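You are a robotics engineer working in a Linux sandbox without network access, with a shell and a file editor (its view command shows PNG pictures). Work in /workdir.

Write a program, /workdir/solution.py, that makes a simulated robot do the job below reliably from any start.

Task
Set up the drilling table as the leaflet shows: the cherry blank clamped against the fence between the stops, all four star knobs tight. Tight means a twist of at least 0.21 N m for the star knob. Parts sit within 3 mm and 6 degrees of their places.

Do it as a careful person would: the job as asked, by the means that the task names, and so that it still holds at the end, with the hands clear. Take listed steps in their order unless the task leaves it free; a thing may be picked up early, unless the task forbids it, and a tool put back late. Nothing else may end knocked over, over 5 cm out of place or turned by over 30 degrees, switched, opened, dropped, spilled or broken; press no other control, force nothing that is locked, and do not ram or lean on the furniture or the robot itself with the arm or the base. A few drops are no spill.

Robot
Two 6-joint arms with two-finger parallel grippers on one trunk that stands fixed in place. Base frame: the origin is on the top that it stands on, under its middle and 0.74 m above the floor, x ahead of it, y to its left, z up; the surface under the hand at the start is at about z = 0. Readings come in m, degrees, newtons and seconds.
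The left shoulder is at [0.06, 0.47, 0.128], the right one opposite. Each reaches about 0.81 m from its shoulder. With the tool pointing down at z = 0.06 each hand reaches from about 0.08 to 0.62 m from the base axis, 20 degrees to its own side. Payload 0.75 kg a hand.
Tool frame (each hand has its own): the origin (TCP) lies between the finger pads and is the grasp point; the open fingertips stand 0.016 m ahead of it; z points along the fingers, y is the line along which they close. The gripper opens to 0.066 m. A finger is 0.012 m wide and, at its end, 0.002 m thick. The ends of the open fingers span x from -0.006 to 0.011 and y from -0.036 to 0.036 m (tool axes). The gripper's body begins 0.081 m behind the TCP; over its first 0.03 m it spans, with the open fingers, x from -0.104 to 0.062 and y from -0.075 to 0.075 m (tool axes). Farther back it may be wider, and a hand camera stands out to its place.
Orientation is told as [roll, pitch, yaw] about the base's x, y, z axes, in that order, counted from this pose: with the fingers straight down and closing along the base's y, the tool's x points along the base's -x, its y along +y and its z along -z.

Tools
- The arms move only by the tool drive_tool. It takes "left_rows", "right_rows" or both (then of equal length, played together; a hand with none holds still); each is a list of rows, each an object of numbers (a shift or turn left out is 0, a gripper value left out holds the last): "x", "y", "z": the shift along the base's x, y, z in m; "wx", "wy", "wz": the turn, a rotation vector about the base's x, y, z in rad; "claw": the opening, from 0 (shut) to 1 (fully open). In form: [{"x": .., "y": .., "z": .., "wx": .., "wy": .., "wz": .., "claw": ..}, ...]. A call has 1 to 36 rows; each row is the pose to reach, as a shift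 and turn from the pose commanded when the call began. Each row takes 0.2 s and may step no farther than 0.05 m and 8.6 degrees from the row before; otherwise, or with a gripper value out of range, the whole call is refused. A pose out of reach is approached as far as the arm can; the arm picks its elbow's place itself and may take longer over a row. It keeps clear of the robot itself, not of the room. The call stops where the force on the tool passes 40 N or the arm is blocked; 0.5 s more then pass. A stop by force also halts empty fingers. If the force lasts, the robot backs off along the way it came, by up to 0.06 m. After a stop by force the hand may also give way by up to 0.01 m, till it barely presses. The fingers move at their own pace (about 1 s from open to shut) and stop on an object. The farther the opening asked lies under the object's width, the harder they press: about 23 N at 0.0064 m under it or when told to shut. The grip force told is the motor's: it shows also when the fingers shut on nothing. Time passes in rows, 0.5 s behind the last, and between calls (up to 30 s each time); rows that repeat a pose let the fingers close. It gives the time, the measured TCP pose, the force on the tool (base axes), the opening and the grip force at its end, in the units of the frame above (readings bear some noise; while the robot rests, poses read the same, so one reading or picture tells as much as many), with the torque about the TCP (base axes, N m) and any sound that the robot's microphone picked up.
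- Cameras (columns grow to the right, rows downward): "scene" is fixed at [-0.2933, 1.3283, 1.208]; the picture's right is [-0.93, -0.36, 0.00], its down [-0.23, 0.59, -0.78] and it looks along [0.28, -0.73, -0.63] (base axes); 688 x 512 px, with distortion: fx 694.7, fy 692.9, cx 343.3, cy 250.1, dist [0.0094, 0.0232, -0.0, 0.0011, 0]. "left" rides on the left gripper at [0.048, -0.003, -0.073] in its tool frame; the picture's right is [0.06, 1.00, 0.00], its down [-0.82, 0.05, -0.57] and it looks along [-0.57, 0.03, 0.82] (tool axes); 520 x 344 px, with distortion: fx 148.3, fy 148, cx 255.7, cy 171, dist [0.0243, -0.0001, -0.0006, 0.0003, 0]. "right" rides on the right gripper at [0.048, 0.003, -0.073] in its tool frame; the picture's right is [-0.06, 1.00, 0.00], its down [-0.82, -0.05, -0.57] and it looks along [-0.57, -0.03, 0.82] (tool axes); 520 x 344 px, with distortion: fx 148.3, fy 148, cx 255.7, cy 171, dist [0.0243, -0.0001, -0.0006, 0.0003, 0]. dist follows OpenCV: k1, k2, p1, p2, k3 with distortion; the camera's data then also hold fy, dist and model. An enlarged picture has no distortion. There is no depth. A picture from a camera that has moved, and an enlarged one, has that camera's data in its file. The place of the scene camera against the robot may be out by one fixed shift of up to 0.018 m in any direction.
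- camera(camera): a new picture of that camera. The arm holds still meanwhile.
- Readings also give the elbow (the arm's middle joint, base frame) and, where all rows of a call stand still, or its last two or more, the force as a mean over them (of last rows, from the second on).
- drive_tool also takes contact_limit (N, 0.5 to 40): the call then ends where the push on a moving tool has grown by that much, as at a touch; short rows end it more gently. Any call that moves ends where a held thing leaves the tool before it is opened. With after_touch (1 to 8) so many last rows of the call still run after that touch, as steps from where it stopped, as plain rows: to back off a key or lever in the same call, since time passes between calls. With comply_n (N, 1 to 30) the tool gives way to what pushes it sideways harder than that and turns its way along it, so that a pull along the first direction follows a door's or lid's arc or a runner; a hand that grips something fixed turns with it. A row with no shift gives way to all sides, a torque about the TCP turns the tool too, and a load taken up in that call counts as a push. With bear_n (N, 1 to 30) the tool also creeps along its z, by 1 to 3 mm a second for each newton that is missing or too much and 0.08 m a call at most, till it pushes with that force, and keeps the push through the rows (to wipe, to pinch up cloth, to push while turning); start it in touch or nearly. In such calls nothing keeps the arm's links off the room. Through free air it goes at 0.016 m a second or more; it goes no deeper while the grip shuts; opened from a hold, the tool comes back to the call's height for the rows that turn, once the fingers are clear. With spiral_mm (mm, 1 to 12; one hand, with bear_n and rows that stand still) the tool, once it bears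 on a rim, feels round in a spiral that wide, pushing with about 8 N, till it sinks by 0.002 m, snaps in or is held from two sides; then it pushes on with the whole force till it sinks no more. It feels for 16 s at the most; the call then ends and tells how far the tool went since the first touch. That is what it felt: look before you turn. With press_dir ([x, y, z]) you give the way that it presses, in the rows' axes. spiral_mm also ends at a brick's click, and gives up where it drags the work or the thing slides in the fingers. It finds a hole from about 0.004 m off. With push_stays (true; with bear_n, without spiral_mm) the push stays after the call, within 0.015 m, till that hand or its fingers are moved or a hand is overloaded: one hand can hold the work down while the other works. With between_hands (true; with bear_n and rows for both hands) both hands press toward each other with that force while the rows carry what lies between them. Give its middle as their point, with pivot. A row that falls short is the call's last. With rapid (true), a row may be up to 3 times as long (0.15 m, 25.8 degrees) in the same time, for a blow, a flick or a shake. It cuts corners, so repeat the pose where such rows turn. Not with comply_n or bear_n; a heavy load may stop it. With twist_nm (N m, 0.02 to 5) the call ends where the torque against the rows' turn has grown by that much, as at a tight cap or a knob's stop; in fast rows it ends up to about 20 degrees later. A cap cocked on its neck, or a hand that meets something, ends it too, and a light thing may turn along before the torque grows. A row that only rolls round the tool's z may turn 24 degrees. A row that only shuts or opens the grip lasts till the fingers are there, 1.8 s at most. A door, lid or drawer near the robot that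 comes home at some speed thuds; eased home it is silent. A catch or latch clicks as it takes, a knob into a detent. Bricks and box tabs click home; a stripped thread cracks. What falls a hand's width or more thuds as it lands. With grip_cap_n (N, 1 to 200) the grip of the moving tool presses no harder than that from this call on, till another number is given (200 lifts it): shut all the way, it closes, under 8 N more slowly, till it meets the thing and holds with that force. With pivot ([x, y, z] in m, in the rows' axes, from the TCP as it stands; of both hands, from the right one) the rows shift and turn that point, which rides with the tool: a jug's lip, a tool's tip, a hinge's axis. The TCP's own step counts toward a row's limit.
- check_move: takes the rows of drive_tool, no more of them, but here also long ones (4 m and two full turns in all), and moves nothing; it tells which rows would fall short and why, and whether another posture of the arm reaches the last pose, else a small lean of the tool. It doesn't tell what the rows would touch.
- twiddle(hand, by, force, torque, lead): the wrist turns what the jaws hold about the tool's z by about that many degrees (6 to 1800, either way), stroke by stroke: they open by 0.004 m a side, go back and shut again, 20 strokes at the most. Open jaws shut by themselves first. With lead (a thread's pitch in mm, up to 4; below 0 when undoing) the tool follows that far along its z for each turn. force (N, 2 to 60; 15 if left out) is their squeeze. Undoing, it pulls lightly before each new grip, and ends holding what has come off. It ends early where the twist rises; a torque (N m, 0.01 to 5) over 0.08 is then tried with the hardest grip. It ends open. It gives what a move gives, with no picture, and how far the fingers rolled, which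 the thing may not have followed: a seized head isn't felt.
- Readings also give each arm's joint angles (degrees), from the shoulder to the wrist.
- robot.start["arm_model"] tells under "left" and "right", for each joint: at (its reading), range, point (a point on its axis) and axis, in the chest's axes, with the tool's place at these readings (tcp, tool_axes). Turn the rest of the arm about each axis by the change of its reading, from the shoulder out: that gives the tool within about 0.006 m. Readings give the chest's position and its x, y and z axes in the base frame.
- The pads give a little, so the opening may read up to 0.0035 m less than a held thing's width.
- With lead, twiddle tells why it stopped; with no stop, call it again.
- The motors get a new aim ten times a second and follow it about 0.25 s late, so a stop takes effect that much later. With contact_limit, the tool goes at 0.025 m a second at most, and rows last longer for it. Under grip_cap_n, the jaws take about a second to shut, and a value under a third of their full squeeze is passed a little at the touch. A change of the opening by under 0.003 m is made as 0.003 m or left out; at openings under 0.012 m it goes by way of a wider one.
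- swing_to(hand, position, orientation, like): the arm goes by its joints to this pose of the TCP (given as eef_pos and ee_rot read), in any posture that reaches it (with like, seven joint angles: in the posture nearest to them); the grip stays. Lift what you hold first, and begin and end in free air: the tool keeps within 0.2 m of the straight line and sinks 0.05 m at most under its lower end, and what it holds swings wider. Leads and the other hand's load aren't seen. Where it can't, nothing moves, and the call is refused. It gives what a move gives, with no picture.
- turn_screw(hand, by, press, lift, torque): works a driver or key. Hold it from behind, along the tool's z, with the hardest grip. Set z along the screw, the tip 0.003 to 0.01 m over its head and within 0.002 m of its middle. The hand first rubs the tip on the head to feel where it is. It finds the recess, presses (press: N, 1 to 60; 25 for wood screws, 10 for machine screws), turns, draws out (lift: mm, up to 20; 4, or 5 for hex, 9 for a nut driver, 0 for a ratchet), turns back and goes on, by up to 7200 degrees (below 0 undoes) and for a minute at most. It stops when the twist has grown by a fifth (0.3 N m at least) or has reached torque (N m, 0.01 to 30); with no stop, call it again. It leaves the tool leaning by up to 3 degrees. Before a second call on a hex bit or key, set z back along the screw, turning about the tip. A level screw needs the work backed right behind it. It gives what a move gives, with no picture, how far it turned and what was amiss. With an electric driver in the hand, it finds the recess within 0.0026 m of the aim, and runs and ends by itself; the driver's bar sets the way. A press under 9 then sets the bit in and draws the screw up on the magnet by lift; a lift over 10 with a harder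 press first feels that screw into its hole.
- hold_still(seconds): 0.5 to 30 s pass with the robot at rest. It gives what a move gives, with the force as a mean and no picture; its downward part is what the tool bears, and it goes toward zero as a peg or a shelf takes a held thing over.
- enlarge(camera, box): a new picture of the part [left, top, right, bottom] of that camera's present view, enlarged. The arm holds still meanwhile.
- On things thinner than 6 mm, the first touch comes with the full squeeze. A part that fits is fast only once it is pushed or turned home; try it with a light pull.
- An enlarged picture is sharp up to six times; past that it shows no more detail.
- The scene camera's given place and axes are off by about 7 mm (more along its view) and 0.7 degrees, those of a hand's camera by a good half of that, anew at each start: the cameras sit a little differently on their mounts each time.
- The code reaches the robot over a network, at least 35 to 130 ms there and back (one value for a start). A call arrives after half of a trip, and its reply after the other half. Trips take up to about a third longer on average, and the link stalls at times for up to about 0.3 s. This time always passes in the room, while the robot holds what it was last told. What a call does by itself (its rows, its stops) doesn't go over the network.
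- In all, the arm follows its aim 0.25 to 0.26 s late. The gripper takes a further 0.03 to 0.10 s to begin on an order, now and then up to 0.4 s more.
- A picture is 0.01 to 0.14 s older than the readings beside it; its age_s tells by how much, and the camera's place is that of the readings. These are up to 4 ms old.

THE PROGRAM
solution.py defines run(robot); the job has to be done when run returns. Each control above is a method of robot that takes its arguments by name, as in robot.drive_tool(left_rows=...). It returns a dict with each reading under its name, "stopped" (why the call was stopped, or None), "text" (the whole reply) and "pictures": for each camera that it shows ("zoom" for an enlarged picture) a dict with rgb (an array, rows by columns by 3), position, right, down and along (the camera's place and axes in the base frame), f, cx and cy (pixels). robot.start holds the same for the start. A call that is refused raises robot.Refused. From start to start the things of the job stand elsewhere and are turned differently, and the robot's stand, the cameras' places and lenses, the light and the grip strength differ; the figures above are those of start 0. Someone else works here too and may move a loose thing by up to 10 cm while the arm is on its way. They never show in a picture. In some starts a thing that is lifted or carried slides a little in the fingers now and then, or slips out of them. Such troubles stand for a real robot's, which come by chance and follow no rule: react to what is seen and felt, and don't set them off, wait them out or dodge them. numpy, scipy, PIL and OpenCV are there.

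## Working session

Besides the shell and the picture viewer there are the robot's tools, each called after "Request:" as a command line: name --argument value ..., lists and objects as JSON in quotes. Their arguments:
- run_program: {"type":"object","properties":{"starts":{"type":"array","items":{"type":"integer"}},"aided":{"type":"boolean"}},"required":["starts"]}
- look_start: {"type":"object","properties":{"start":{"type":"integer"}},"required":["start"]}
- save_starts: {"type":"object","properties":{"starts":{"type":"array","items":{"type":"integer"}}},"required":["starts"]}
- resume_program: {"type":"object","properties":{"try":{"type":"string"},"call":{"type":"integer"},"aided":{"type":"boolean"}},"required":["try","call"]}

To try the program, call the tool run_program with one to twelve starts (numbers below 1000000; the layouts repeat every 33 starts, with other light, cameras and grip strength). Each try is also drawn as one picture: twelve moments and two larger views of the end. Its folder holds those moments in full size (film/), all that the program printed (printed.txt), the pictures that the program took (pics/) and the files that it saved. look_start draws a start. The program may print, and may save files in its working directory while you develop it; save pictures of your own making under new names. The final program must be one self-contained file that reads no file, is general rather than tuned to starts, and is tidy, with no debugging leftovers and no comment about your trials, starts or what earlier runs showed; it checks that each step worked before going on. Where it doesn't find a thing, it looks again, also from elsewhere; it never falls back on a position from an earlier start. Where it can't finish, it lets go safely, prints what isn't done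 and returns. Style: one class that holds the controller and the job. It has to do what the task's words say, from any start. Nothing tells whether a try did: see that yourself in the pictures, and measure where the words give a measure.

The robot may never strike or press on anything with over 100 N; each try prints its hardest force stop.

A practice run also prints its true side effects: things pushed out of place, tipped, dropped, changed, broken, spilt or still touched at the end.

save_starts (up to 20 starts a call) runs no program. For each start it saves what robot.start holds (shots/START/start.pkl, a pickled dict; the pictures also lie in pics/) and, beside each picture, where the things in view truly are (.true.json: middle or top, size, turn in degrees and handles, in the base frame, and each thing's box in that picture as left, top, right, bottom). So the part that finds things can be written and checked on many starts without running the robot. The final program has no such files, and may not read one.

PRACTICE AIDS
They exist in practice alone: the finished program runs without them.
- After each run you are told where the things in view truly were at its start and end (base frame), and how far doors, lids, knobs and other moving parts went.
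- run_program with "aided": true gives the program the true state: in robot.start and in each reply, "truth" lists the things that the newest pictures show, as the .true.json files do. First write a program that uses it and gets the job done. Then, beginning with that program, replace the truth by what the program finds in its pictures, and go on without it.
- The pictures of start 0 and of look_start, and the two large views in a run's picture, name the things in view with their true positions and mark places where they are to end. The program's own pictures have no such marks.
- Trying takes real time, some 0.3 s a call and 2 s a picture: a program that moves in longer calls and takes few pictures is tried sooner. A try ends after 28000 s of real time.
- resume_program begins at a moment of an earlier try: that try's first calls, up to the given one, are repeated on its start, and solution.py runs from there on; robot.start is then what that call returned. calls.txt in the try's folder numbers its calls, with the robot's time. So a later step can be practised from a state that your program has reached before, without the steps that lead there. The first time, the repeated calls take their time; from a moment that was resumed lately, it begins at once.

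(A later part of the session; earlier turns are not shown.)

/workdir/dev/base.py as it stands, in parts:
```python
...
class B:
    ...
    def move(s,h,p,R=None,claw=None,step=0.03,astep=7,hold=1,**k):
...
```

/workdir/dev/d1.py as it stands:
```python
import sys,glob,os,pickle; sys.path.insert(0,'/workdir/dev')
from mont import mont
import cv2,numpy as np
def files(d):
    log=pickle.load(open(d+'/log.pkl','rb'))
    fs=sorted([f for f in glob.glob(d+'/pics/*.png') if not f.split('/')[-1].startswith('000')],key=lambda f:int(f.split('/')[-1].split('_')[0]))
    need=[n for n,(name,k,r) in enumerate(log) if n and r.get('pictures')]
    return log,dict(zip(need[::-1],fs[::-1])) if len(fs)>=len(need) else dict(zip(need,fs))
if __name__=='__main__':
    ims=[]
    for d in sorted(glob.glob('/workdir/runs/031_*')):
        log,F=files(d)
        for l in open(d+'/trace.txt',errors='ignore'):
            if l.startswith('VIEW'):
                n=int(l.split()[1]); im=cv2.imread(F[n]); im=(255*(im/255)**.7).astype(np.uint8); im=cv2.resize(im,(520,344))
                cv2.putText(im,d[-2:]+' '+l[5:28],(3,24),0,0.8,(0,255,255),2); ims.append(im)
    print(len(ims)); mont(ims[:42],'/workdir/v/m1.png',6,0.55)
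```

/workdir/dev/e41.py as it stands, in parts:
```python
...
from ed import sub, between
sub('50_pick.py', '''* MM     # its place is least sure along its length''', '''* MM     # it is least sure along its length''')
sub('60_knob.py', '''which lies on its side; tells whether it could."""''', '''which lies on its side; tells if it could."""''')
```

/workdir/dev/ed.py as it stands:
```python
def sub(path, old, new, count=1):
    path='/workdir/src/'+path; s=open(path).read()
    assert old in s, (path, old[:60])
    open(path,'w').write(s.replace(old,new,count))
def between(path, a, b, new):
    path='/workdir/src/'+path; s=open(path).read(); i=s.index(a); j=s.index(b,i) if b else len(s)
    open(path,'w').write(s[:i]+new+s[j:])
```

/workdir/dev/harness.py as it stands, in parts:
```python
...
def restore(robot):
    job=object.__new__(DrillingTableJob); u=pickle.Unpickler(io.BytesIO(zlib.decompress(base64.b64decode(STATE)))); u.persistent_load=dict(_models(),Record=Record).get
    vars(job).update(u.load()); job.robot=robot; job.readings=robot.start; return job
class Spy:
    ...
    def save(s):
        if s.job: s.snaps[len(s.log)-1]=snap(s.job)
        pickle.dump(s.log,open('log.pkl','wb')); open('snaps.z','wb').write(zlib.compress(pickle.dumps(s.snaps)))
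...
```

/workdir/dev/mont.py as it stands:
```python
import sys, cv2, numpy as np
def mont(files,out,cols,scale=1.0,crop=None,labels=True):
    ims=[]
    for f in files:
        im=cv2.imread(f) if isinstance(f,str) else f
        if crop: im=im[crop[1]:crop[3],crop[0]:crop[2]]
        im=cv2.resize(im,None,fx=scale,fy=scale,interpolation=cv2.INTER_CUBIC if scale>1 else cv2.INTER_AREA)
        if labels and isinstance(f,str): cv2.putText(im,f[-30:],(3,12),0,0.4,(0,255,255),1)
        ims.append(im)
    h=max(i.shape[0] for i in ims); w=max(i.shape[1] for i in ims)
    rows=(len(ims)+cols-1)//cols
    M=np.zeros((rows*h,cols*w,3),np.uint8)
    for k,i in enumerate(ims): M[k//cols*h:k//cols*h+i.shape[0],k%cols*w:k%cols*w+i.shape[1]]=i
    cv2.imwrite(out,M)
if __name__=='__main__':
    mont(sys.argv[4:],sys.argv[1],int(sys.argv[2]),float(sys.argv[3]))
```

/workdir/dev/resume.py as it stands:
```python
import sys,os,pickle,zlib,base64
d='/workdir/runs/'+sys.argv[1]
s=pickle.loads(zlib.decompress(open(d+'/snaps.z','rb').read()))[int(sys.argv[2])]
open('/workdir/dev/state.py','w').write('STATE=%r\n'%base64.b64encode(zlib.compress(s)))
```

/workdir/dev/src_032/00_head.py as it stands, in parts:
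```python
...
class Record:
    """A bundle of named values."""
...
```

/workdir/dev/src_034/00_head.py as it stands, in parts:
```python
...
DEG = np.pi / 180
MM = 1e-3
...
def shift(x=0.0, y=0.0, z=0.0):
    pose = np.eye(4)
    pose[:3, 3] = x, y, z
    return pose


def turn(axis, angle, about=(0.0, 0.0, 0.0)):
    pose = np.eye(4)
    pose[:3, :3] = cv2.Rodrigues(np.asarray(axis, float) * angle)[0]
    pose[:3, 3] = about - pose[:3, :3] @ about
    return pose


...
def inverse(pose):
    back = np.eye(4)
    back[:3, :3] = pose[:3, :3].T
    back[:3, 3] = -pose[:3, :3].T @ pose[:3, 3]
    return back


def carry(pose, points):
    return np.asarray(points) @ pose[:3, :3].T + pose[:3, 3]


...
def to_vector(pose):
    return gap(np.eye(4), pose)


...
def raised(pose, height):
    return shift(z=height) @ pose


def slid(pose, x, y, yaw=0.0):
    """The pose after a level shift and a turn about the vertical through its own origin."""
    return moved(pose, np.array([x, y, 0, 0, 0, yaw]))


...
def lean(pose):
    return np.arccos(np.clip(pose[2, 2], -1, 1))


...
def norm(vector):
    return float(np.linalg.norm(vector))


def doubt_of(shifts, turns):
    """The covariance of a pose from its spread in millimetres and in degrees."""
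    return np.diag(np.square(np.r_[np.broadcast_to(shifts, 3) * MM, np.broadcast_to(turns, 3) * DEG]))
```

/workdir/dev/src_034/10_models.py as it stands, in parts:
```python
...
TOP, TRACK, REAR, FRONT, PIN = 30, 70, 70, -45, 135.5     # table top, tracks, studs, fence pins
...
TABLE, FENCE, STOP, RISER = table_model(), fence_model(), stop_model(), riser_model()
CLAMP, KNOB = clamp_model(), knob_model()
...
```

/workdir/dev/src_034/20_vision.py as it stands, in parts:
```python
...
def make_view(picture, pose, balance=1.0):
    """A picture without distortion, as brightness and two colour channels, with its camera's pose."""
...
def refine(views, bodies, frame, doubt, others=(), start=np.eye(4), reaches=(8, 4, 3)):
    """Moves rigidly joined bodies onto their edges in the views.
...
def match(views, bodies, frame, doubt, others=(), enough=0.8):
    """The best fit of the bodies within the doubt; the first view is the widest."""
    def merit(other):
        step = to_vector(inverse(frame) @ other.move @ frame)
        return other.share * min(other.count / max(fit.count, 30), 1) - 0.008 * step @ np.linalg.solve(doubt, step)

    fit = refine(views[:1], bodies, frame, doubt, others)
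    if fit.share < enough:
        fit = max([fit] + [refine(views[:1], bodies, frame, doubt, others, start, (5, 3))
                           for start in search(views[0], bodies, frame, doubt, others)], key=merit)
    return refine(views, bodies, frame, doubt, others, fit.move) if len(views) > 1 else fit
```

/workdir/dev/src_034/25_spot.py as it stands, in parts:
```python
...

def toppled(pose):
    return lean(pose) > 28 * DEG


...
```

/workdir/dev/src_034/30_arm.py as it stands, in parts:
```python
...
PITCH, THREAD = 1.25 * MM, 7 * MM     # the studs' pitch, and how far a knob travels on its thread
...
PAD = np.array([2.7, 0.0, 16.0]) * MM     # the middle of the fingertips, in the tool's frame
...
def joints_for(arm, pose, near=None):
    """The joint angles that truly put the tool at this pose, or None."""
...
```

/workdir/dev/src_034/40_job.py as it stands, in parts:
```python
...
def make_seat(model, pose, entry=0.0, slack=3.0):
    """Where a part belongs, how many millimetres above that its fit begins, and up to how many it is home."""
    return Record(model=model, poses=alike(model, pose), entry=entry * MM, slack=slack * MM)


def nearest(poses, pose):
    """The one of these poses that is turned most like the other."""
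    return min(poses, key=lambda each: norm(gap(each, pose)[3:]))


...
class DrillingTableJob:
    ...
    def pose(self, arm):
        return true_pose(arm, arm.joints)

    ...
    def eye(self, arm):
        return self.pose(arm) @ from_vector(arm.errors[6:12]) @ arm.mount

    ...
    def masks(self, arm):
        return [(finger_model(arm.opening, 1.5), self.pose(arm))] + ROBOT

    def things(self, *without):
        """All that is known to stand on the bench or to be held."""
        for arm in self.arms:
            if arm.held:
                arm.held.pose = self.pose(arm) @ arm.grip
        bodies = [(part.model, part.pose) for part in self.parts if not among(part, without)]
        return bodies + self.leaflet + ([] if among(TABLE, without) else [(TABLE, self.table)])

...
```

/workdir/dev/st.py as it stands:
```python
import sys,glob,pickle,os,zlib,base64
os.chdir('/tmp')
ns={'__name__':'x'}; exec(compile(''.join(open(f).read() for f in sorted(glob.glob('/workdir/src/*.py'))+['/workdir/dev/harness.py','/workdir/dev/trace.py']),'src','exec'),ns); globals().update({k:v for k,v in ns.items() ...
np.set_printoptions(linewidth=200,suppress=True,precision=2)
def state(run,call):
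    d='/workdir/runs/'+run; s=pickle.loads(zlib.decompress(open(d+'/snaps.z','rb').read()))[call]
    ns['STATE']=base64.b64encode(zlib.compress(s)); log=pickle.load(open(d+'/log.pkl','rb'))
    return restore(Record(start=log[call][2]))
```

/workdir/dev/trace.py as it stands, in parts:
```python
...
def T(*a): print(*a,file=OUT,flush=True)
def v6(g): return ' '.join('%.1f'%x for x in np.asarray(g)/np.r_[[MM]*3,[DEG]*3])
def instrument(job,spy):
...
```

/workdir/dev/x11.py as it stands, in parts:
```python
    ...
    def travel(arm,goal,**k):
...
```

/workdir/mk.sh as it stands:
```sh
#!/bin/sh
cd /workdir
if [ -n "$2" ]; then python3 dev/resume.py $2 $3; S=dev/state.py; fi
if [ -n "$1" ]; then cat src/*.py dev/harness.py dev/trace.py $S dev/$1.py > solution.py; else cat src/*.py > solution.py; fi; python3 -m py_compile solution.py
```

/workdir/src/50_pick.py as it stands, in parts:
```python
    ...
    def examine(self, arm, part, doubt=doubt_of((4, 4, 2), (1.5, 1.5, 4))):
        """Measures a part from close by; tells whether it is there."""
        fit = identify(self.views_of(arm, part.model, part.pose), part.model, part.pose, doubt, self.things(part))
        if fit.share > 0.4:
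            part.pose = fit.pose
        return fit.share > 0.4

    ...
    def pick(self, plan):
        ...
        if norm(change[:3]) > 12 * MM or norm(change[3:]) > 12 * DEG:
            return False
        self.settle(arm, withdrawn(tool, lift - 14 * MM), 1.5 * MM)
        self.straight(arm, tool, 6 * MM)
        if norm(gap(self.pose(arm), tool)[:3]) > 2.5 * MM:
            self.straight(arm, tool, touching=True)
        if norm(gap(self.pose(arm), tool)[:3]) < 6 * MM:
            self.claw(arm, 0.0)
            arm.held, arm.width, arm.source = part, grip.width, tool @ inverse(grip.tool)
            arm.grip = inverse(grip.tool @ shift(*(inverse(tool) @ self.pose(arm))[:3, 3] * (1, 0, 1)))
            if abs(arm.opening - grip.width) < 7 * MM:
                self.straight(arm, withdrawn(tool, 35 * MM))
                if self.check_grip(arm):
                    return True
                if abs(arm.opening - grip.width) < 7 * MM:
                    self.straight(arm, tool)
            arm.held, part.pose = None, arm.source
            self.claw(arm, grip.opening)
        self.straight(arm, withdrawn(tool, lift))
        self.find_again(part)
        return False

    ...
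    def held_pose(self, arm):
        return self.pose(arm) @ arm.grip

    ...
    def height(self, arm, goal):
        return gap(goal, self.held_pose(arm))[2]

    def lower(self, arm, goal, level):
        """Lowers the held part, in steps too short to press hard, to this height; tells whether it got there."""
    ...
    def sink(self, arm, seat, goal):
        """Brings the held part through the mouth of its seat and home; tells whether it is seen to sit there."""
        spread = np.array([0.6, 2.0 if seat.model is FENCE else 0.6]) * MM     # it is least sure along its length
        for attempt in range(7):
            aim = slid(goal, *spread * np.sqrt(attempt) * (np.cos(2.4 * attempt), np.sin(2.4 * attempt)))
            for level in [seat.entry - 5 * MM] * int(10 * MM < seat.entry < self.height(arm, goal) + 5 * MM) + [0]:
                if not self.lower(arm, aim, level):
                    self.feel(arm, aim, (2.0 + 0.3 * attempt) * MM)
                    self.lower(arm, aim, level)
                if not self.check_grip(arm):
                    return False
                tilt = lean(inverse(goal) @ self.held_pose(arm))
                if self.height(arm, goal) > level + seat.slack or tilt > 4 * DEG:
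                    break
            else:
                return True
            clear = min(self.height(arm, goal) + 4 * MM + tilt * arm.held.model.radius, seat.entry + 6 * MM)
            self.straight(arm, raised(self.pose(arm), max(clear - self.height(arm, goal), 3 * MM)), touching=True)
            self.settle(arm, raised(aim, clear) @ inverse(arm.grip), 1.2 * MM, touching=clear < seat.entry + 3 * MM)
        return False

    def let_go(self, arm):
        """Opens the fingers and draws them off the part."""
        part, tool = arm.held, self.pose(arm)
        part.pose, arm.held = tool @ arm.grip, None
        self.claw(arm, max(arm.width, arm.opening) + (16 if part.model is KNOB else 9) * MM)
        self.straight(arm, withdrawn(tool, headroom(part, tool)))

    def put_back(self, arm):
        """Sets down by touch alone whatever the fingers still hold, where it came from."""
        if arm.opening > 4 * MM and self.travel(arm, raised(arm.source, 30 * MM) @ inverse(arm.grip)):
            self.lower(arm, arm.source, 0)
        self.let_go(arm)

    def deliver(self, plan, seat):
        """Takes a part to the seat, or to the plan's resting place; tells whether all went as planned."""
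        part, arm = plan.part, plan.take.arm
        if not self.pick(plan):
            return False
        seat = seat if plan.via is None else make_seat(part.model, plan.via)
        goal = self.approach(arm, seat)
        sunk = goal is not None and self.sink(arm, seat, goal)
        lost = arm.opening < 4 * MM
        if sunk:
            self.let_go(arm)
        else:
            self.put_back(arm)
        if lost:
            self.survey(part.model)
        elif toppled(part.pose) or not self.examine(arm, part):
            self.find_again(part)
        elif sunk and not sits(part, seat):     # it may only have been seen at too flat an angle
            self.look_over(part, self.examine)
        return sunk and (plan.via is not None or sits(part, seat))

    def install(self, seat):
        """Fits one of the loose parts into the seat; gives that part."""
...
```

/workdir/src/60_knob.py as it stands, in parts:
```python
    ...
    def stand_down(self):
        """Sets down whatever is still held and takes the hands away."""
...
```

```bash
cd /workdir && cat > dev/g10.py <<'EOF'
# old against new match on all in-hand measurements of runs
import sys; sys.path.insert(0,'/workdir/dev')
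from st import *
from d1 import files
import time
for run in sys.argv[1:]:
    d='/workdir/runs/'+run; log,F=files(d); S=pickle.loads(zlib.decompress(open(d+'/snaps.z','rb').read())); n=0; diff=0
    for call in range(1,len(log)-1):
        if log[call][0]!='camera' or log[call+1][0]!='enlarge': continue
        ns['STATE']=base64.b64encode(zlib.compress(S[call],1)); job=restore(Record(start=log[call][2]))
        arm=job.arms[log[call][1]['camera']=='right']; part=arm.held
        if not part: continue
        views=[]
        for c in (call,call+1):
            pic=dict(list(log[c][2]['pictures'].values())[0],rgb=cv2.imread(F[c])[:,:,::-1].copy())
            v=make_view(pic,job.eye(arm),arm.balance); v.masks=job.masks(arm); views.append(v)
        tool=job.pose(arm); frame=tool@shift(*PAD-6*MM*Z); B=[(part.model,tool@arm.grip)]; O=job.things(part)
        doubt=doubt_of((3, 1, 3), (1.5, 6, 2))
        a=match(views,B,frame,doubt,O,.65); b=refine(views,B,frame,doubt,O); n+=1
        va,vb=(to_vector(inverse(frame)@f.move@frame) for f in (a,b))
        ma,mb=(f.share-0.008*v@np.linalg.solve(doubt,v) for f,v in ((a,va),(b,vb)))
        if norm((va-vb)[:3])>.8*MM or norm((va-vb)[3:])>2.5*DEG:
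            print(run[4:],call,part.model.name.split()[-1],'NEW' if mb>ma else 'old','| %.2f %d'%(a.share,a.count),v6(va),'| %.2f %d'%(b.share,b.count),v6(vb),flush=True)
    print(run,n,flush=True)
EOF
(timeout 560 python3 dev/g10.py 038_start132 038_start134 038_start136 038_start138 038_start139 034_start126 034_start109 034_start112 > /tmp/a.txt 2>&1 &  timeout 560 python3 dev/g10.py 038_start140 038_start144 038_start146 038_start147 038_start149 034_start100 034_start102 034_start104 > /tmp/b.txt 2>&1; wait); cat /tmp/a.txt /tmp/b.txt
```

```text
start132 96 insert NEW | 0.63 339 0.8 0.0 -1.3 -0.0 1.7 -0.0 | 0.70 338 0.1 0.0 -0.1 0.1 0.2 0.0
start132 412 knob NEW | 0.59 197 -0.2 0.1 2.1 0.6 -2.3 -0.1 | 0.60 196 -0.1 0.1 1.7 0.5 1.0 -0.1
start132 417 knob NEW | 0.42 161 0.9 -0.0 0.7 -0.1 -18.4 0.2 | 0.62 196 0.0 -0.0 -0.0 0.2 0.0 0.0
038_start132 28
start134 113 insert old | 0.76 253 -0.1 0.3 -0.4 0.1 -0.2 -0.1 | 0.70 251 -0.8 -0.4 1.3 -0.2 -1.3 -0.2
start134 430 knob NEW | 0.62 202 -0.1 0.0 0.5 -0.3 -3.1 0.1 | 0.63 204 0.0 0.0 -0.0 -0.5 0.1 -0.0
start134 433 knob old | 0.63 204 0.0 0.0 -0.4 -0.2 3.0 -0.1 | 0.61 202 0.0 0.0 -0.0 -0.0 0.0 -0.0
038_start134 77
start136 875 knob old | 0.61 200 0.0 0.0 0.2 -0.0 -3.2 -0.2 | 0.60 198 0.1 0.0 -0.2 -0.5 0.2 0.0
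start136 897 knob NEW | 0.55 203 -0.0 0.0 0.5 -0.2 -3.5 -0.1 | 0.55 200 0.1 0.0 0.0 -0.1 1.4 0.1
038_start136 73
start138 108 insert old | 0.69 232 0.5 -0.4 -0.8 -0.2 1.0 -0.2 | 0.64 255 0.0 -0.0 -0.0 -0.0 0.0 -0.0
038_start138 78
start139 183 insert old | 0.65 264 -0.2 -0.2 -0.9 0.0 -0.6 -0.1 | 0.54 267 -0.3 0.0 -0.1 0.2 0.0 0.0
038_start139 64
start126 103 insert old | 0.67 247 0.4 0.1 -0.6 0.1 0.5 0.0 | 0.60 330 -0.2 -0.2 0.5 -0.3 -0.3 -0.1
start126 126 insert old | 0.69 363 0.5 0.0 -0.9 -0.2 1.2 -0.0 | 0.67 359 0.0 -0.0 -0.0 -0.1 0.0 -0.0
start126 261 fence NEW | 0.42 214 1.5 -1.3 -4.2 -0.1 1.4 -0.6 | 0.43 218 0.3 0.0 0.2 0.0 -0.2 0.1
start126 363 fence NEW | 0.63 184 -1.9 0.4 0.4 0.0 0.1 -0.2 | 0.64 179 0.4 0.1 -0.7 -0.2 -0.2 -0.4
start126 389 fence old | 0.52 146 -1.3 -1.7 -2.7 0.0 0.9 -1.0 | 0.39 170 -0.1 0.0 -0.2 0.0 -0.3 -0.0
start126 460 knob NEW | 0.56 207 -0.0 0.0 0.2 -0.1 -3.0 -0.3 | 0.57 206 0.0 0.0 -0.1 -0.2 0.2 -0.1
start126 469 knob NEW | 0.56 206 0.1 0.0 -0.1 0.1 -1.3 -0.2 | 0.58 207 0.2 0.0 -0.4 0.1 1.9 -0.0
start126 1053 arm old | 0.80 302 0.2 -0.0 0.9 0.0 -0.8 0.1 | 0.71 297 0.0 -0.0 0.1 -0.5 0.6 0.1
start126 1113 knob old | 0.66 204 0.8 0.3 0.9 0.1 0.4 0.4 | 0.54 206 1.0 0.3 0.4 0.3 3.3 0.6
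start126 1119 knob old | 0.48 201 -0.3 -0.0 0.4 0.2 -4.2 -0.2 | 0.47 204 -0.2 -0.0 0.2 -0.0 -0.4 0.0
start126 1126 knob old | 0.53 199 0.2 0.0 -0.4 0.3 3.1 0.3 | 0.47 200 0.1 -0.0 -0.1 0.2 -0.8 0.1
034_start126 103
start109 122 insert old | 0.73 235 0.7 -0.3 -2.0 0.3 0.8 0.2 | 0.69 234 0.3 0.2 -1.2 -0.3 0.3 -0.1
start109 182 fence old | 0.65 201 3.5 -0.0 5.4 0.1 -2.1 -1.6 | 0.20 154 0.4 -0.1 3.3 -0.5 -0.5 -1.2
start109 239 fence NEW | 0.29 163 -1.5 1.3 -1.4 -0.0 1.0 1.4 | 0.39 182 -0.4 -0.2 0.6 -0.4 -0.2 0.3
start109 287 fence old | 0.46 143 -1.4 -0.8 -0.5 0.5 1.1 -1.3 | 0.40 153 0.0 -0.3 -1.3 2.1 0.9 -2.7
start109 729 blank old | 0.85 254 -1.4 -0.0 0.1 -0.6 -0.0 0.1 | 0.84 253 0.1 0.0 -0.0 0.1 0.0 -0.0
start109 974 knob old | 0.56 195 -0.0 -0.1 0.0 0.1 2.6 0.0 | 0.47 197 0.2 -0.1 -0.0 0.7 -0.0 0.2
start109 1123 knob old | 0.56 200 0.2 0.0 -0.6 -0.6 2.4 -0.3 | 0.51 203 0.3 0.0 -0.4 -0.3 -0.3 -0.2
034_start109 84
start112 171 fence NEW | 0.49 192 0.1 0.1 -0.2 -0.6 0.2 0.4 | 0.50 200 0.8 0.2 -0.7 -1.1 0.2 0.6
start112 186 fence old | 0.48 244 -2.3 0.2 8.4 -0.0 -0.7 0.5 | 0.27 195 0.1 -0.7 0.9 0.8 0.9 0.1
start112 232 fence NEW | 0.45 213 2.0 -0.5 -2.4 0.1 0.5 -0.5 | 0.49 220 1.1 0.0 -0.6 0.0 -0.1 -0.1
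start112 239 fence old | 0.56 216 -0.2 0.4 1.4 0.3 -0.6 0.3 | 0.44 208 0.2 0.0 -0.1 -0.2 -0.0 0.2
034_start112 82
start140 154 insert old | 0.77 234 0.0 0.2 -0.9 -0.2 -1.7 -0.4 | 0.57 235 -0.2 0.0 -0.1 0.0 0.3 -0.1
start140 699 blank old | 0.89 271 -0.7 0.0 -0.0 -0.1 -0.1 0.0 | 0.90 270 0.6 -0.0 0.1 -0.6 -0.0 0.0
038_start140 77
start144 106 insert old | 0.77 235 0.5 0.2 -1.3 0.4 -1.2 0.3 | 0.59 239 -0.2 0.0 0.0 0.0 0.0 0.0
start144 673 blank NEW | 0.91 268 -1.2 -0.0 0.0 -0.1 -0.1 0.0 | 0.91 266 -0.1 -0.0 0.1 -0.2 0.0 0.0
start144 752 riser NEW | 0.49 382 2.4 0.5 -2.9 0.4 2.4 0.4 | 0.62 379 -0.1 -0.0 0.1 0.0 -0.3 0.0
start144 886 knob NEW | 0.57 194 -0.1 0.0 0.2 -0.3 -3.1 -0.1 | 0.59 193 0.4 0.0 -0.8 0.0 2.6 0.0
start144 889 knob old | 0.54 193 0.4 0.0 -1.0 0.1 5.6 -0.0 | 0.53 194 0.1 0.0 -0.2 0.0 0.3 -0.0
038_start144 74
start146 419 knob old | 0.58 205 -0.2 0.1 0.5 -0.8 -3.0 -0.1 | 0.55 205 0.1 0.1 -0.2 -1.1 0.4 -0.1
start146 432 knob old | 0.55 205 0.3 -0.0 -0.2 0.1 -1.4 0.1 | 0.52 204 0.5 -0.0 -0.8 -0.1 1.8 -0.1
start146 750 riser NEW | 0.49 375 1.8 0.1 -2.2 -1.3 2.8 -1.2 | 0.61 375 0.1 -0.0 -0.1 0.0 0.4 0.1
038_start146 73
start147 414 knob old | 0.69 198 0.8 0.2 11.0 0.1 -2.0 0.3 | 0.15 198 0.5 0.0 -2.0 -0.6 1.3 -0.2
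start147 726 riser old | 0.68 404 1.1 -0.0 9.4 -0.2 -0.7 0.0 | 0.18 405 -0.5 0.2 2.3 0.1 7.3 0.2
start147 896 knob old | 0.60 207 0.0 -0.0 0.7 -0.0 -5.3 -0.3 | 0.57 210 -0.1 0.0 0.1 -0.1 -0.1 0.0
038_start147 74
start149 109 insert NEW | 0.61 163 0.8 0.2 -0.5 -0.5 -1.4 -0.5 | 0.61 252 -0.1 -0.0 0.0 0.1 0.1 0.1
start149 441 knob NEW | 0.58 196 -0.2 0.1 0.6 -0.3 -3.1 0.1 | 0.59 199 0.2 0.0 -0.4 -0.0 1.8 -0.1
start149 446 knob NEW | 0.59 196 0.0 0.0 0.0 0.1 -0.1 -0.0 | 0.60 199 0.1 -0.0 -0.5 -0.1 2.9 -0.1
start149 1066 knob NEW | 0.63 178 0.3 0.3 -0.5 -1.0 -2.6 -0.6 | 0.65 173 -0.0 -0.1 0.6 0.2 -0.3 0.2
start149 1087 knob old | 0.63 193 0.0 0.0 -0.4 -0.0 -3.8 0.7 | 0.61 180 0.2 0.1 -0.5 -0.4 1.1 0.4
038_start149 76
start100 412 knob old | 0.58 205 -0.2 0.1 0.6 -0.5 -3.3 0.0 | 0.55 201 0.1 0.1 -0.1 -0.6 0.2 -0.0
start100 422 knob old | 0.59 203 0.0 0.0 -0.1 -0.1 -1.3 0.4 | 0.57 202 0.3 0.0 -0.6 -0.5 2.0 0.3
start100 922 knob NEW | 0.57 194 -0.1 0.0 0.3 0.3 -3.0 0.0 | 0.60 194 -0.0 0.0 0.1 0.1 0.1 0.0
034_start100 76
start102 123 insert old | 0.69 257 0.3 0.1 -1.7 -0.2 0.7 -0.1 | 0.62 258 -0.1 0.1 -0.1 0.1 0.2 0.1
start102 408 knob old | 0.70 192 -0.4 0.5 11.5 -0.6 -1.8 0.2 | 0.15 204 2.5 0.1 -4.8 -0.5 0.9 0.8
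start102 769 riser NEW | 0.52 389 1.0 -0.2 -1.5 -0.9 2.2 -0.9 | 0.68 395 -0.1 0.0 0.1 0.1 0.0 -0.0
start102 964 knob old | 0.59 205 -0.1 -0.0 0.5 0.1 -4.8 -0.1 | 0.55 202 -0.0 -0.0 0.0 -0.0 -0.0 -0.1
start102 1090 knob NEW | 0.48 260 -0.6 0.2 -2.3 3.2 1.3 1.7 | 0.46 290 -1.3 0.2 -0.1 0.7 -1.6 -0.2
start102 1093 knob NEW | 0.52 256 -0.3 -0.0 0.7 -1.7 3.9 -1.4 | 0.52 262 -0.3 -0.0 0.2 -0.7 -2.1 -0.8
start102 1119 knob old | 0.60 203 1.3 0.2 1.7 1.4 -0.7 0.0 | 0.42 174 1.8 0.3 0.7 0.8 8.0 -0.0
start102 1130 knob old | 0.65 201 -0.1 0.0 0.4 1.4 -0.2 0.4 | 0.58 207 0.8 0.1 -2.8 -0.5 -4.3 -0.6
start102 1147 knob old | 0.54 200 0.4 -0.0 -0.7 0.5 3.4 0.2 | 0.51 203 0.2 -0.0 -0.2 0.4 0.4 0.0
start102 1152 knob NEW | 0.50 205 0.6 -0.0 -1.0 -0.4 3.0 -0.0 | 0.51 200 0.2 -0.0 -0.2 0.3 0.4 0.0
034_start102 82
start104 96 insert NEW | 0.62 305 2.2 -1.9 -3.4 -0.5 0.6 -0.4 | 0.59 298 0.2 -0.0 -0.0 0.5 0.1 0.1
start104 139 insert NEW | 0.56 170 1.4 -0.3 -0.9 0.9 -1.8 0.9 | 0.58 260 -0.0 -0.0 -0.1 -0.0 0.1 -0.0
start104 172 fence NEW | 0.39 208 -0.6 -0.7 -0.8 -0.5 0.5 -0.2 | 0.48 210 -0.1 0.0 0.2 -0.1 -0.2 0.2
start104 465 knob NEW | 0.63 202 -0.1 0.1 0.4 -0.2 -3.3 0.1 | 0.64 204 -0.0 0.1 0.0 -0.2 0.0 -0.0
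start104 470 knob old | 0.70 204 -0.0 -0.0 -0.2 -0.0 3.1 -0.1 | 0.65 202 -0.1 -0.0 0.2 0.2 -0.1 0.1
start104 758 riser NEW | 0.55 381 2.2 -0.7 -2.8 -0.6 2.5 -0.5 | 0.73 385 -0.1 -0.0 0.1 0.0 -0.2 0.0
start104 934 knob NEW | 0.58 196 0.0 -0.0 0.4 1.1 -2.9 0.1 | 0.63 201 0.0 -0.0 0.0 0.8 0.1 0.2
start104 939 knob old | 0.65 200 0.1 0.0 -0.5 -0.3 3.0 0.2 | 0.58 196 0.2 -0.0 -0.3 -0.1 0.3 0.1
034_start104 76
```

```bash
cd /workdir && cat > dev/e43.py <<'EOF'
import sys; sys.path.insert(0,'/workdir/dev')
from ed import sub, between
sub('20_vision.py', '''    return refine(views, bodies, frame, doubt, others, fit.move) if len(views) > 1 else fit
''', '''    if len(views) > 1:     # the wide view alone may mislead about a small thing, so all views also begin afresh
        fit = max((refine(views, bodies, frame, doubt, others, start) for start in (fit.move, np.eye(4))), key=merit)
    return fit
''')
sub('25_spot.py', '''def toppled(pose):''', '''def standing_on(floor, model, pose):
    """The pose, raised or lowered till the thing's lowest corner is at this height."""
    return raised(pose, floor - carry(pose, model.corners)[:, 2].min())


def toppled(pose):''')
sub('50_pick.py', '''            arm.held, arm.width, arm.source = part, grip.width, tool @ inverse(grip.tool)
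''', '''            arm.held, arm.width, arm.source = part, grip.width, Record(tool=tool, pose=tool @ inverse(grip.tool))
''')
sub('50_pick.py', '''            arm.held, part.pose = None, arm.source
''', '''            arm.held, part.pose = None, arm.source.pose
''')
between('50_pick.py', '    def put_back(', '    def deliver(', '''    def put_back(self, arm):
        """Sets down by touch alone whatever the fingers still hold.

        It goes back where it came from: as it lay, or else as the hand stood then. Failing both, it goes straight down.
        """
        if arm.opening > 4 * MM:
            model, source = arm.held.model, arm.source
            askew = standing_on(carry(source.pose, model.corners)[:, 2].min(), model, source.tool @ arm.grip)
            for goal in (source.pose, askew):
                if self.travel(arm, raised(goal, 30 * MM) @ inverse(arm.grip)):
                    break
            else:
                goal = standing_on(0.0, model, self.held_pose(arm))
            self.lower(arm, goal, 0)
        self.let_go(arm)

''')
sub('50_pick.py', '''        for attempt in range(7):
            aim = slid(goal, *spread''', '''        for attempt in range(7):
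            if joints_for(arm, goal @ inverse(arm.grip)) is None:     # it has turned too far in the fingers
                break
            aim = slid(goal, *spread''')
EOF
python3 dev/e43.py; ./mk.sh; python3 dev/lint.py; grep -n "source" src/*.py dev/trace.py dev/x11.py dev/x8.py; cat dev/x11.py
```

```text
unused ['__init__', '_']
undefined set()
1840 lines; longest 120
src/50_pick.py:175:            arm.held, arm.width, arm.source = part, grip.width, Record(tool=tool, pose=tool @ inverse(grip.tool))
src/50_pick.py:183:            arm.held, part.pose = None, arm.source.pose
src/50_pick.py:268:            model, source = arm.held.model, arm.source
src/50_pick.py:269:            askew = standing_on(carry(source.pose, model.corners)[:, 2].min(), model, source.tool @ arm.grip)
src/50_pick.py:270:            for goal in (source.pose, askew):
def experiment(robot):
    job=DrillingTableJob(robot); instrument(job,robot)
    rng=np.random.default_rng(int(abs(robot.start['left_eef_pos'][0])*1e7)+SEED); want=[False]
    t0=job.travel; i0=job.install; job.screw=lambda *a:True
    def travel(arm,goal,**k):
        if not (arm.held and want[0]): return t0(arm,goal,**k)
        path=job.route(arm,goal)
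        if path is None: return t0(arm,goal,**k)
        want[0]=False; pts=hand_points(arm.opening,arm.grip,arm.held.model)
        ok=[i for i,q in enumerate(path) if i>3 and np.any(np.abs(carry(inverse(job.table),true_pose(arm,q)[:3,3])[:2])>(.13,.19))]
        n=ok[rng.integers(len(ok))] if ok and rng.random()<.85 else int(len(path)*rng.uniform(.3,.8))
        job.send(arm,lead(arm,path[:n])[:-5]); here=job.pose(arm)
        for _ in range(8):
            a=rng.uniform(0,6.3); tip=aloft(arm,moved(here,np.r_[0,0,0,np.cos(a),np.sin(a),0]*rng.uniform(25,45)*DEG),pts)
            if effort(arm,tip,0,pts,job.things(arm.held))<12: job.straight(arm,tip); break
        job.send(arm,[arm.command],FULL_OPENING); job.send(arm,[arm.command],0.0)
        T('DROPPED',len(robot.log)-1,arm.held.model.name,(here[:3,3]/MM).round()); return False
    def install(seat):
        want[0]=rng.random()<RATE.get(seat.model.name.split()[-1],.6)
        try: return i0(seat)
        except Unfinished as e:
            T('GAVE UP',e); print('GAVE UP',e)
            if among(seat.model,(FENCE,BLANK)): raise
            loose=[p for p in job.parts if p.model is seat.model and not p.fitted]
            part=Record(model=seat.model,pose=seat.poses[0],fitted=True); job.parts=[p for p in job.parts if not among(p,loose[:1])]+[part]; return part
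    job.travel=travel; job.install=install
    job.work()
SEED=0; RATE={'knob':.5,'insert':.3,'fence':.7,'block':.7}
```

```bash
cd /workdir && cat > dev/x13.py <<'EOF'
def experiment(robot):
    job=restore(robot); instrument(job,robot); arm=job.arms[0]; part=arm.held
    arm.source=Record(pose=arm.source,tool=arm.source@inverse(GRIP))
    seat=job.table@shift(REAR*MM,TRACK*MM,(TOP+FENCE.top)*MM)
    start=make_seat(KNOB,raised(seat,THREAD),entry=6.3,slack=4.3)
    T('sink',job.sink(arm,start,nearest([start.poses[0]@turn(Z,a*DEG) for a in range(0,360,15)],job.held_pose(arm))))
    job.put_back(arm); job.examine(arm,part)
    job.install(start)
    job.stand_down()
EOF
python3 - <<'EOF'
import sys; sys.path.insert(0,'/workdir/dev')
from st import *
g=state('038_start132',408).arms[0].grip
open('/workdir/dev/x13.py','a').write('GRIP=np.array(%r)\n'%g.tolist())
EOF
./mk.sh x13 038_start132 420
```

```text
(no output)
```

Request:
resume_program --try "038_start132" --call 420

```text
start 132: the program ran to its end; ended at 1293 s after 130 calls; force stops 0; side effects: none; picture: runs/039_start132/film.png
truly, at the start (base frame, m): drilling table middle [0.395, 0.06, 0.044], turned -90.0 degrees; backer insert middle [0.453, 0.463, 0.009], turned -73.0 degrees; maple fence middle [0.224, 0.021, 0.029], turned -87.0 degrees; cherry rail blank middle [0.338, 0.324, 0.01], turned -5.0 degrees; stop block middle [0.535, 0.331, 0.029], turned 1.0 degrees; walnut riser middle [0.413, -0.427, 0.015], turned -55.0 degrees; hold-down arm middle [0.066, -0.151, 0.008], turned 15.0 degrees; stop block middle [0.276, 0.415, 0.029], turned 102.0 degrees; walnut riser middle [0.121, -0.045, 0.015], turned 125.0 degrees; hold-down arm middle [0.134, -0.254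, 0.008], turned -128.0 degrees; star knob middle [0.22, -0.263, 0.011], turned -108.0 degrees; star knob middle [0.202, -0.335, 0.011], turned -85.0 degrees; star knob middle [0.288, -0.281, 0.011], turned -71.0 degrees; star knob middle [0.346, -0.376, 0.011], turned -5.0 degrees; drilling table leaflet middle [0.67, -0.041, 0.133], turned -87.0 degrees
truly, at the end (base frame, m): drilling table middle [0.395, 0.06, 0.044], turned -90.0 degrees; backer insert middle [0.414, 0.06, 0.021], turned -90.0 degrees; maple fence middle [0.465, 0.058, 0.059], turned -90.0 degrees; cherry rail blank middle [0.338, 0.324, 0.01], turned -5.0 degrees; stop block middle [0.535, 0.331, 0.029], turned 1.0 degrees; walnut riser middle [0.413, -0.427, 0.015], turned -55.0 degrees; hold-down arm middle [0.066, -0.151, 0.008], turned 15.0 degrees; stop block middle [0.276, 0.415, 0.029], turned 102.0 degrees; walnut riser middle [0.121, -0.045, 0.015], turned 125.0 degrees; hold-down arm middle [0.134, -0.254, 0.008], turned -128.0 degrees; star knob middle [0.465, 0.129, 0.093], turned -60.0 degrees; star knob middle [0.202, -0.335, 0.011], turned -85.0 degrees; star knob middle [0.464, -0.011, 0.085], turned -119.0 degrees; star knob middle [0.206, -0.085, 0.011], turned 29.0 degrees
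cpu 72 calls 131
```

```bash
cd /workdir && cat runs/039_start132/trace.txt | cut -c1-120
```

```text
sink 1-0 False
sink False
 travel 1-0 False l z56.4 err 230.5 166.4 58.8 -14.8 -17.8 30.8 F [10, -8, 2]
 travel 1-1 True l z60.9 err -1.2 0.3 -0.3 0.2 -0.0 -0.3 F [-5, 10, -4]
  follow 2-2 True l z50.6 err 0.6 1.1 1.5 0.3 0.0 0.1 F [-2, 4, -3]
  follow 3-3 True l z42.1 err 0.7 0.7 1.5 0.1 -0.1 0.1 F [2, -1, 0]
  follow 4-4 True l z39.1 err -1.0 0.6 1.6 0.0 0.0 -0.1 F [-4, 12, -4]
  follow 5-5 True l z36.2 err -0.6 0.6 -0.8 0.3 0.1 0.1 F [-1, 4, -2]
  follow 6-6 True l z30.8 err -0.8 0.9 -1.2 0.4 0.2 0.1 F [-5, 9, -4]
 lower 2-6 True level 0.0 miss -0.9 1.0 -1.3 0.4 0.2 0.1
  claw 7-8 48.0 -> 47.9 0.1 N
  follow 9-9 True l z68.3 err -0.0 -0.2 0.3 -0.1 0.0 0.1 F [4, -12, 1]
 let_go 7-9 None
put_back 1-9 None
examine 10-11 False star knob 0.38 -162.9 -93.0 4.3 -8.0 -23.6 -89.0
  allows 12-12 True 230.8 -22.0 68.3 79.4 139.3 -17.4
 plan 12-12 star knob cost 4.0 left at [230.0, -22.0, 26.0] slant 22 via None
   travel 13-13 True l z68.3 err -0.8 -0.1 0.9 -0.1 0.1 0.1 F [1, 0, -1]
   examine 14-15 False star knob 0.30 -162.9 -93.0 4.3 -8.0 -23.6 -89.0
      EVENT 66 left None None ['left hand out of reach, approached as far as the arm can'] held None -47.6 422.7 116.7 1
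   survey 16-69 ['blank', 'block', 'block', 'arm', 'arm', 'riser', 'riser', 'knob', 'knob', 'knob@66']
  pick 13-69 False
 deliver 13-69 False
  park 70-71 None
  allows 72-72 True 225.4 -256.6 62.9 64.0 -167.5 1.9
 plan 70-72 star knob cost 8.0 right at [226.0, -257.0, 25.0] slant 1 via ([230.0, -25.0, 0.0], 0)
   travel 73-73 True r z62.9 err 0.1 0.2 -0.6 -0.0 0.2 0.0 F [0, -1, -1]
   examine 74-75 True star knob 0.74 -174.7 -323.3 3.3 1.6 0.6 -168.4
   follow 76-76 True r z49.0 err -0.4 0.5 -1.3 -0.2 0.1 0.1 F [1, 0, -2]
   follow 77-77 True r z25.4 err -0.0 -0.4 -0.5 -0.2 0.1 -0.2 F [2, -1, -4]
   claw 78-78 0.0 -> 31.9 33.3 N
   follow 79-79 True r z60.4 err -1.2 -0.8 0.1 0.1 -0.2 -0.2 F [-2, -4, -2]
    m 81 star knob 0.65 208 0.3 0.3 1.0 -0.5 3.1 -0.2
   check_grip 80-81 True -176.8 -324.1 37.8 -1.0 1.6 11.6
  pick 73-81 True
   travel 82-82 True r z31.7 err -1.1 0.7 -1.7 -0.1 0.1 0.3 F [1, 5, -1]
    m 84 star knob 0.66 208 -0.0 -0.0 0.0 0.5 -0.1 0.0
   check_grip 83-84 True -166.0 -89.3 7.3 -0.3 -0.3 30.2
   follow 85-85 True r z26.8 err -0.5 -0.0 -1.1 -0.2 0.2 -0.1 F [0, 0, -2]
    m 87 star knob 0.66 207 -0.0 -0.0 0.1 -0.0 -0.1 0.0
   check_grip 86-87 True -165.5 -90.0 2.9 -0.0 0.2 29.9
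   follow 88-88 True r z26.8 err 0.1 0.5 1.3 0.2 -0.1 0.0 F [1, 3, -1]
  approach 82-88 ..
    follow 89-89 True r z23.6 err 0.6 0.6 1.0 0.1 -0.2 0.0 F [0, 2, 0]
    follow 90-90 True r z20.1 err 0.9 1.1 4.5 0.4 -0.1 0.1 F [-4, -6, 0]
   lower 89-90 True level 0.0 miss 1.0 1.2 1.8 0.4 -0.1 0.1
    m 92 star knob 0.66 207 0.0 -0.0 -0.0 0.2 0.0 -0.0
   check_grip 91-92 True -164.0 -88.8 1.9 0.1 -0.4 30.1
  sink 89-92 True
   claw 93-94 48.0 -> 47.9 0.0 N
   follow 95-95 True r z61.3 err -0.1 0.1 0.5 0.1 0.0 -0.1 F [2, 7, 0]
  let_go 93-95 None
  examine 96-97 True star knob 0.71 -164.3 -90.0 2.4 1.1 2.9 150.1
 deliver 73-97 True
  park 98-98 None
  allows 99-99 True 233.7 -24.9 62.4 85.9 152.3 -8.0
 plan 98-99 star knob cost 2.9 left at [232.0, -26.0, 25.0] slant 7 via None
   travel 100-100 True l z62.4 err -0.8 -0.7 -2.2 0.0 0.4 -0.1 F [0, 1, -3]
   examine 101-102 True star knob 0.65 -163.8 -88.1 1.8 0.7 0.9 -89.6
   follow 103-103 True l z47.8 err 0.3 0.8 -0.2 0.2 0.1 -0.2 F [1, -2, -1]
   follow 104-104 True l z24.0 err -0.5 0.1 0.3 -0.1 0.1 0.1 F [-4, 9, -3]
   claw 105-105 0.0 -> 31.9 33.0 N
   follow 106-106 True l z59.0 err 0.0 1.7 -2.0 0.2 0.0 -0.2 F [0, 0, -2]
    m 108 star knob 0.65 203 0.2 0.2 0.3 0.1 0.0 -0.4
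   check_grip 107-108 True -163.9 -86.0 33.7 0.7 1.2 -89.3
  pick 100-108 True
   travel 109-109 True l z120.6 err -0.9 -0.1 2.1 -0.2 0.0 0.0 F [-12, 9, -5]
    m 111 drilling table 0.91 321 0.3 -0.1 0.1 0.1 0.1 0.1
    m 111 star knob 0.60 202 -0.0 0.0 0.1 -0.1 0.2 -0.0
   check_grip 110-111 True 69.3 69.8 99.5 0.0 0.0 -59.8
   follow 112-112 True l z115.7 err -0.3 0.3 1.2 -0.0 0.2 0.1 F [0, 1, -2]
    m 114 drilling table 0.90 310 -0.2 0.1 0.4 0.0 0.0 -0.1
    m 114 star knob 0.61 202 -0.0 0.0 0.0 -0.1 -0.0 0.0
   check_grip 113-114 True 69.3 70.3 93.9 -0.0 0.1 -60.0
   follow 115-115 True l z115.7 err -0.6 0.3 -1.4 0.2 0.2 -0.0 F [-8, 7, -6]
  approach 109-115 ..
    follow 116-116 True l z109.9 err 1.7 -1.3 3.1 -0.4 -0.5 -0.1 F [12, -8, 6]
    follow 117-117 True l z108.4 err 1.9 -1.5 4.4 -0.5 -0.6 0.1 F [12, -9, 8]
    follow 118-118 True l z108.3 err 2.0 -1.5 4.6 -0.5 -0.6 0.1 F [7, -6, 5]
   lower 116-118 False level 0.0 miss 2.2 -1.7 7.5 -0.5 -0.6 0.1
    follow 119-119 True l z110.9 err -0.7 0.6 -2.1 0.0 -0.0 -0.1 F [-4, 4, -4]
   feel 119-119 None
    follow 120-120 True l z104.4 err -0.8 0.6 2.5 -0.1 0.0 -0.0 F [-10, 9, -2]
    follow 121-121 True l z102.4 err -0.7 0.5 4.4 -0.1 -0.1 0.1 F [2, -1, 6]
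   lower 120-121 True level 0.0 miss -0.7 0.5 1.4 -0.1 -0.1 0.1
    m 123 drilling table 0.90 308 -0.2 0.0 0.1 0.0 0.0 0.1
    m 123 star knob 0.56 201 -0.0 0.0 0.1 -0.4 0.9 0.2
   check_grip 122-123 True 69.1 70.7 83.3 0.3 0.8 -60.0
  sink 116-123 True
   claw 124-125 48.0 -> 47.9 0.0 N
   follow 126-126 True l z143.0 err 0.6 -1.7 -1.9 -0.2 -0.0 0.1 F [-6, 4, -5]
  let_go 124-126 None
  examine 127-128 True star knob 0.71 69.0 70.8 84.0 0.9 1.1 60.1
 deliver 100-128 True
install 12-128 INSTALLED star knob 69.0 70.8 84.0 0.9 1.1 60.1
park 130-130 None
```

```bash
cd /workdir && ls runs/039_start132/pics | grep png | head -60 | tr '\n' ' '; python3 - <<'EOF'
import sys; sys.path.insert(0,'/workdir/dev')
from st import *
from d1 import files
from PIL import Image
log,F=files('/workdir/runs/039_start132')
print({k:v.split('/')[-1] for k,v in F.items() if k<30 or k in(83,84)})
ims=[Image.open(F[c]).convert('RGB').resize((520,344)) for c in (10,11,14,15,83,84)]
W=Image.new('RGB',(1560,688))
for i,m in enumerate(ims): W.paste(m,((i//2)*520,(i%2)*344))
W.save('/workdir/v/m1.png')
job=state('039_start132',69)
for p in job.parts:
    if p.model is KNOB: print(p.fitted,(carry(p.pose,KNOB.middle)/MM).round(),lean(p.pose)/DEG)
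EOF
```

```text
466_zoom.png 476_left.png 477_zoom.png 480_left.png 481_zoom.png 483_left.png 485_left.png 488_left.png 490_left.png 492_left.png 494_left.png 496_left.png 498_left.png 500_left.png 503_right.png 505_right.png 507_right.png 509_right.png 512_right.png 514_right.png 516_right.png 518_right.png 520_right.png 522_right.png 523_zoom.png 526_right.png 527_zoom.png 529_right.png 530_zoom.png 532_right.png 533_zoom.png 537_left.png 538_zoom.png 544_right.png 545_zoom.png 550_right.png 551_zoom.png 553_right.png 554_zoom.png 556_right.png 557_zoom.png 561_right.png 562_zoom.png 566_right.png 567_zoom.png 571_left.png 572_zoom.png 577_left.png 578_zoom.png 580_left.png 581_zoom.png 583_left.png 584_zoom.png 593_left.png 594_zoom.png 598_left.png 599_zoom.png {84: '554_zoom.png', 83: '553_right.png', 29: '496_left.png', 27: '494_left.png', 25: '492_left.png', 23: '490_left.png', 21: '488_left.png', 19: '485_left.png', 17: '483_left.png', 15: '481_zoom.png', 14: '480_left.png', 11: '477_zoom.png', 10: '476_left.png'}
True [464.  -2.  87.] 1.024078737969633
False [ 207. -331.   14.] 1.318744074762461
False [ 224. -259.   14.] 1.4048684426289397
False [-83. 414.  57.] 66.14476314972453
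```

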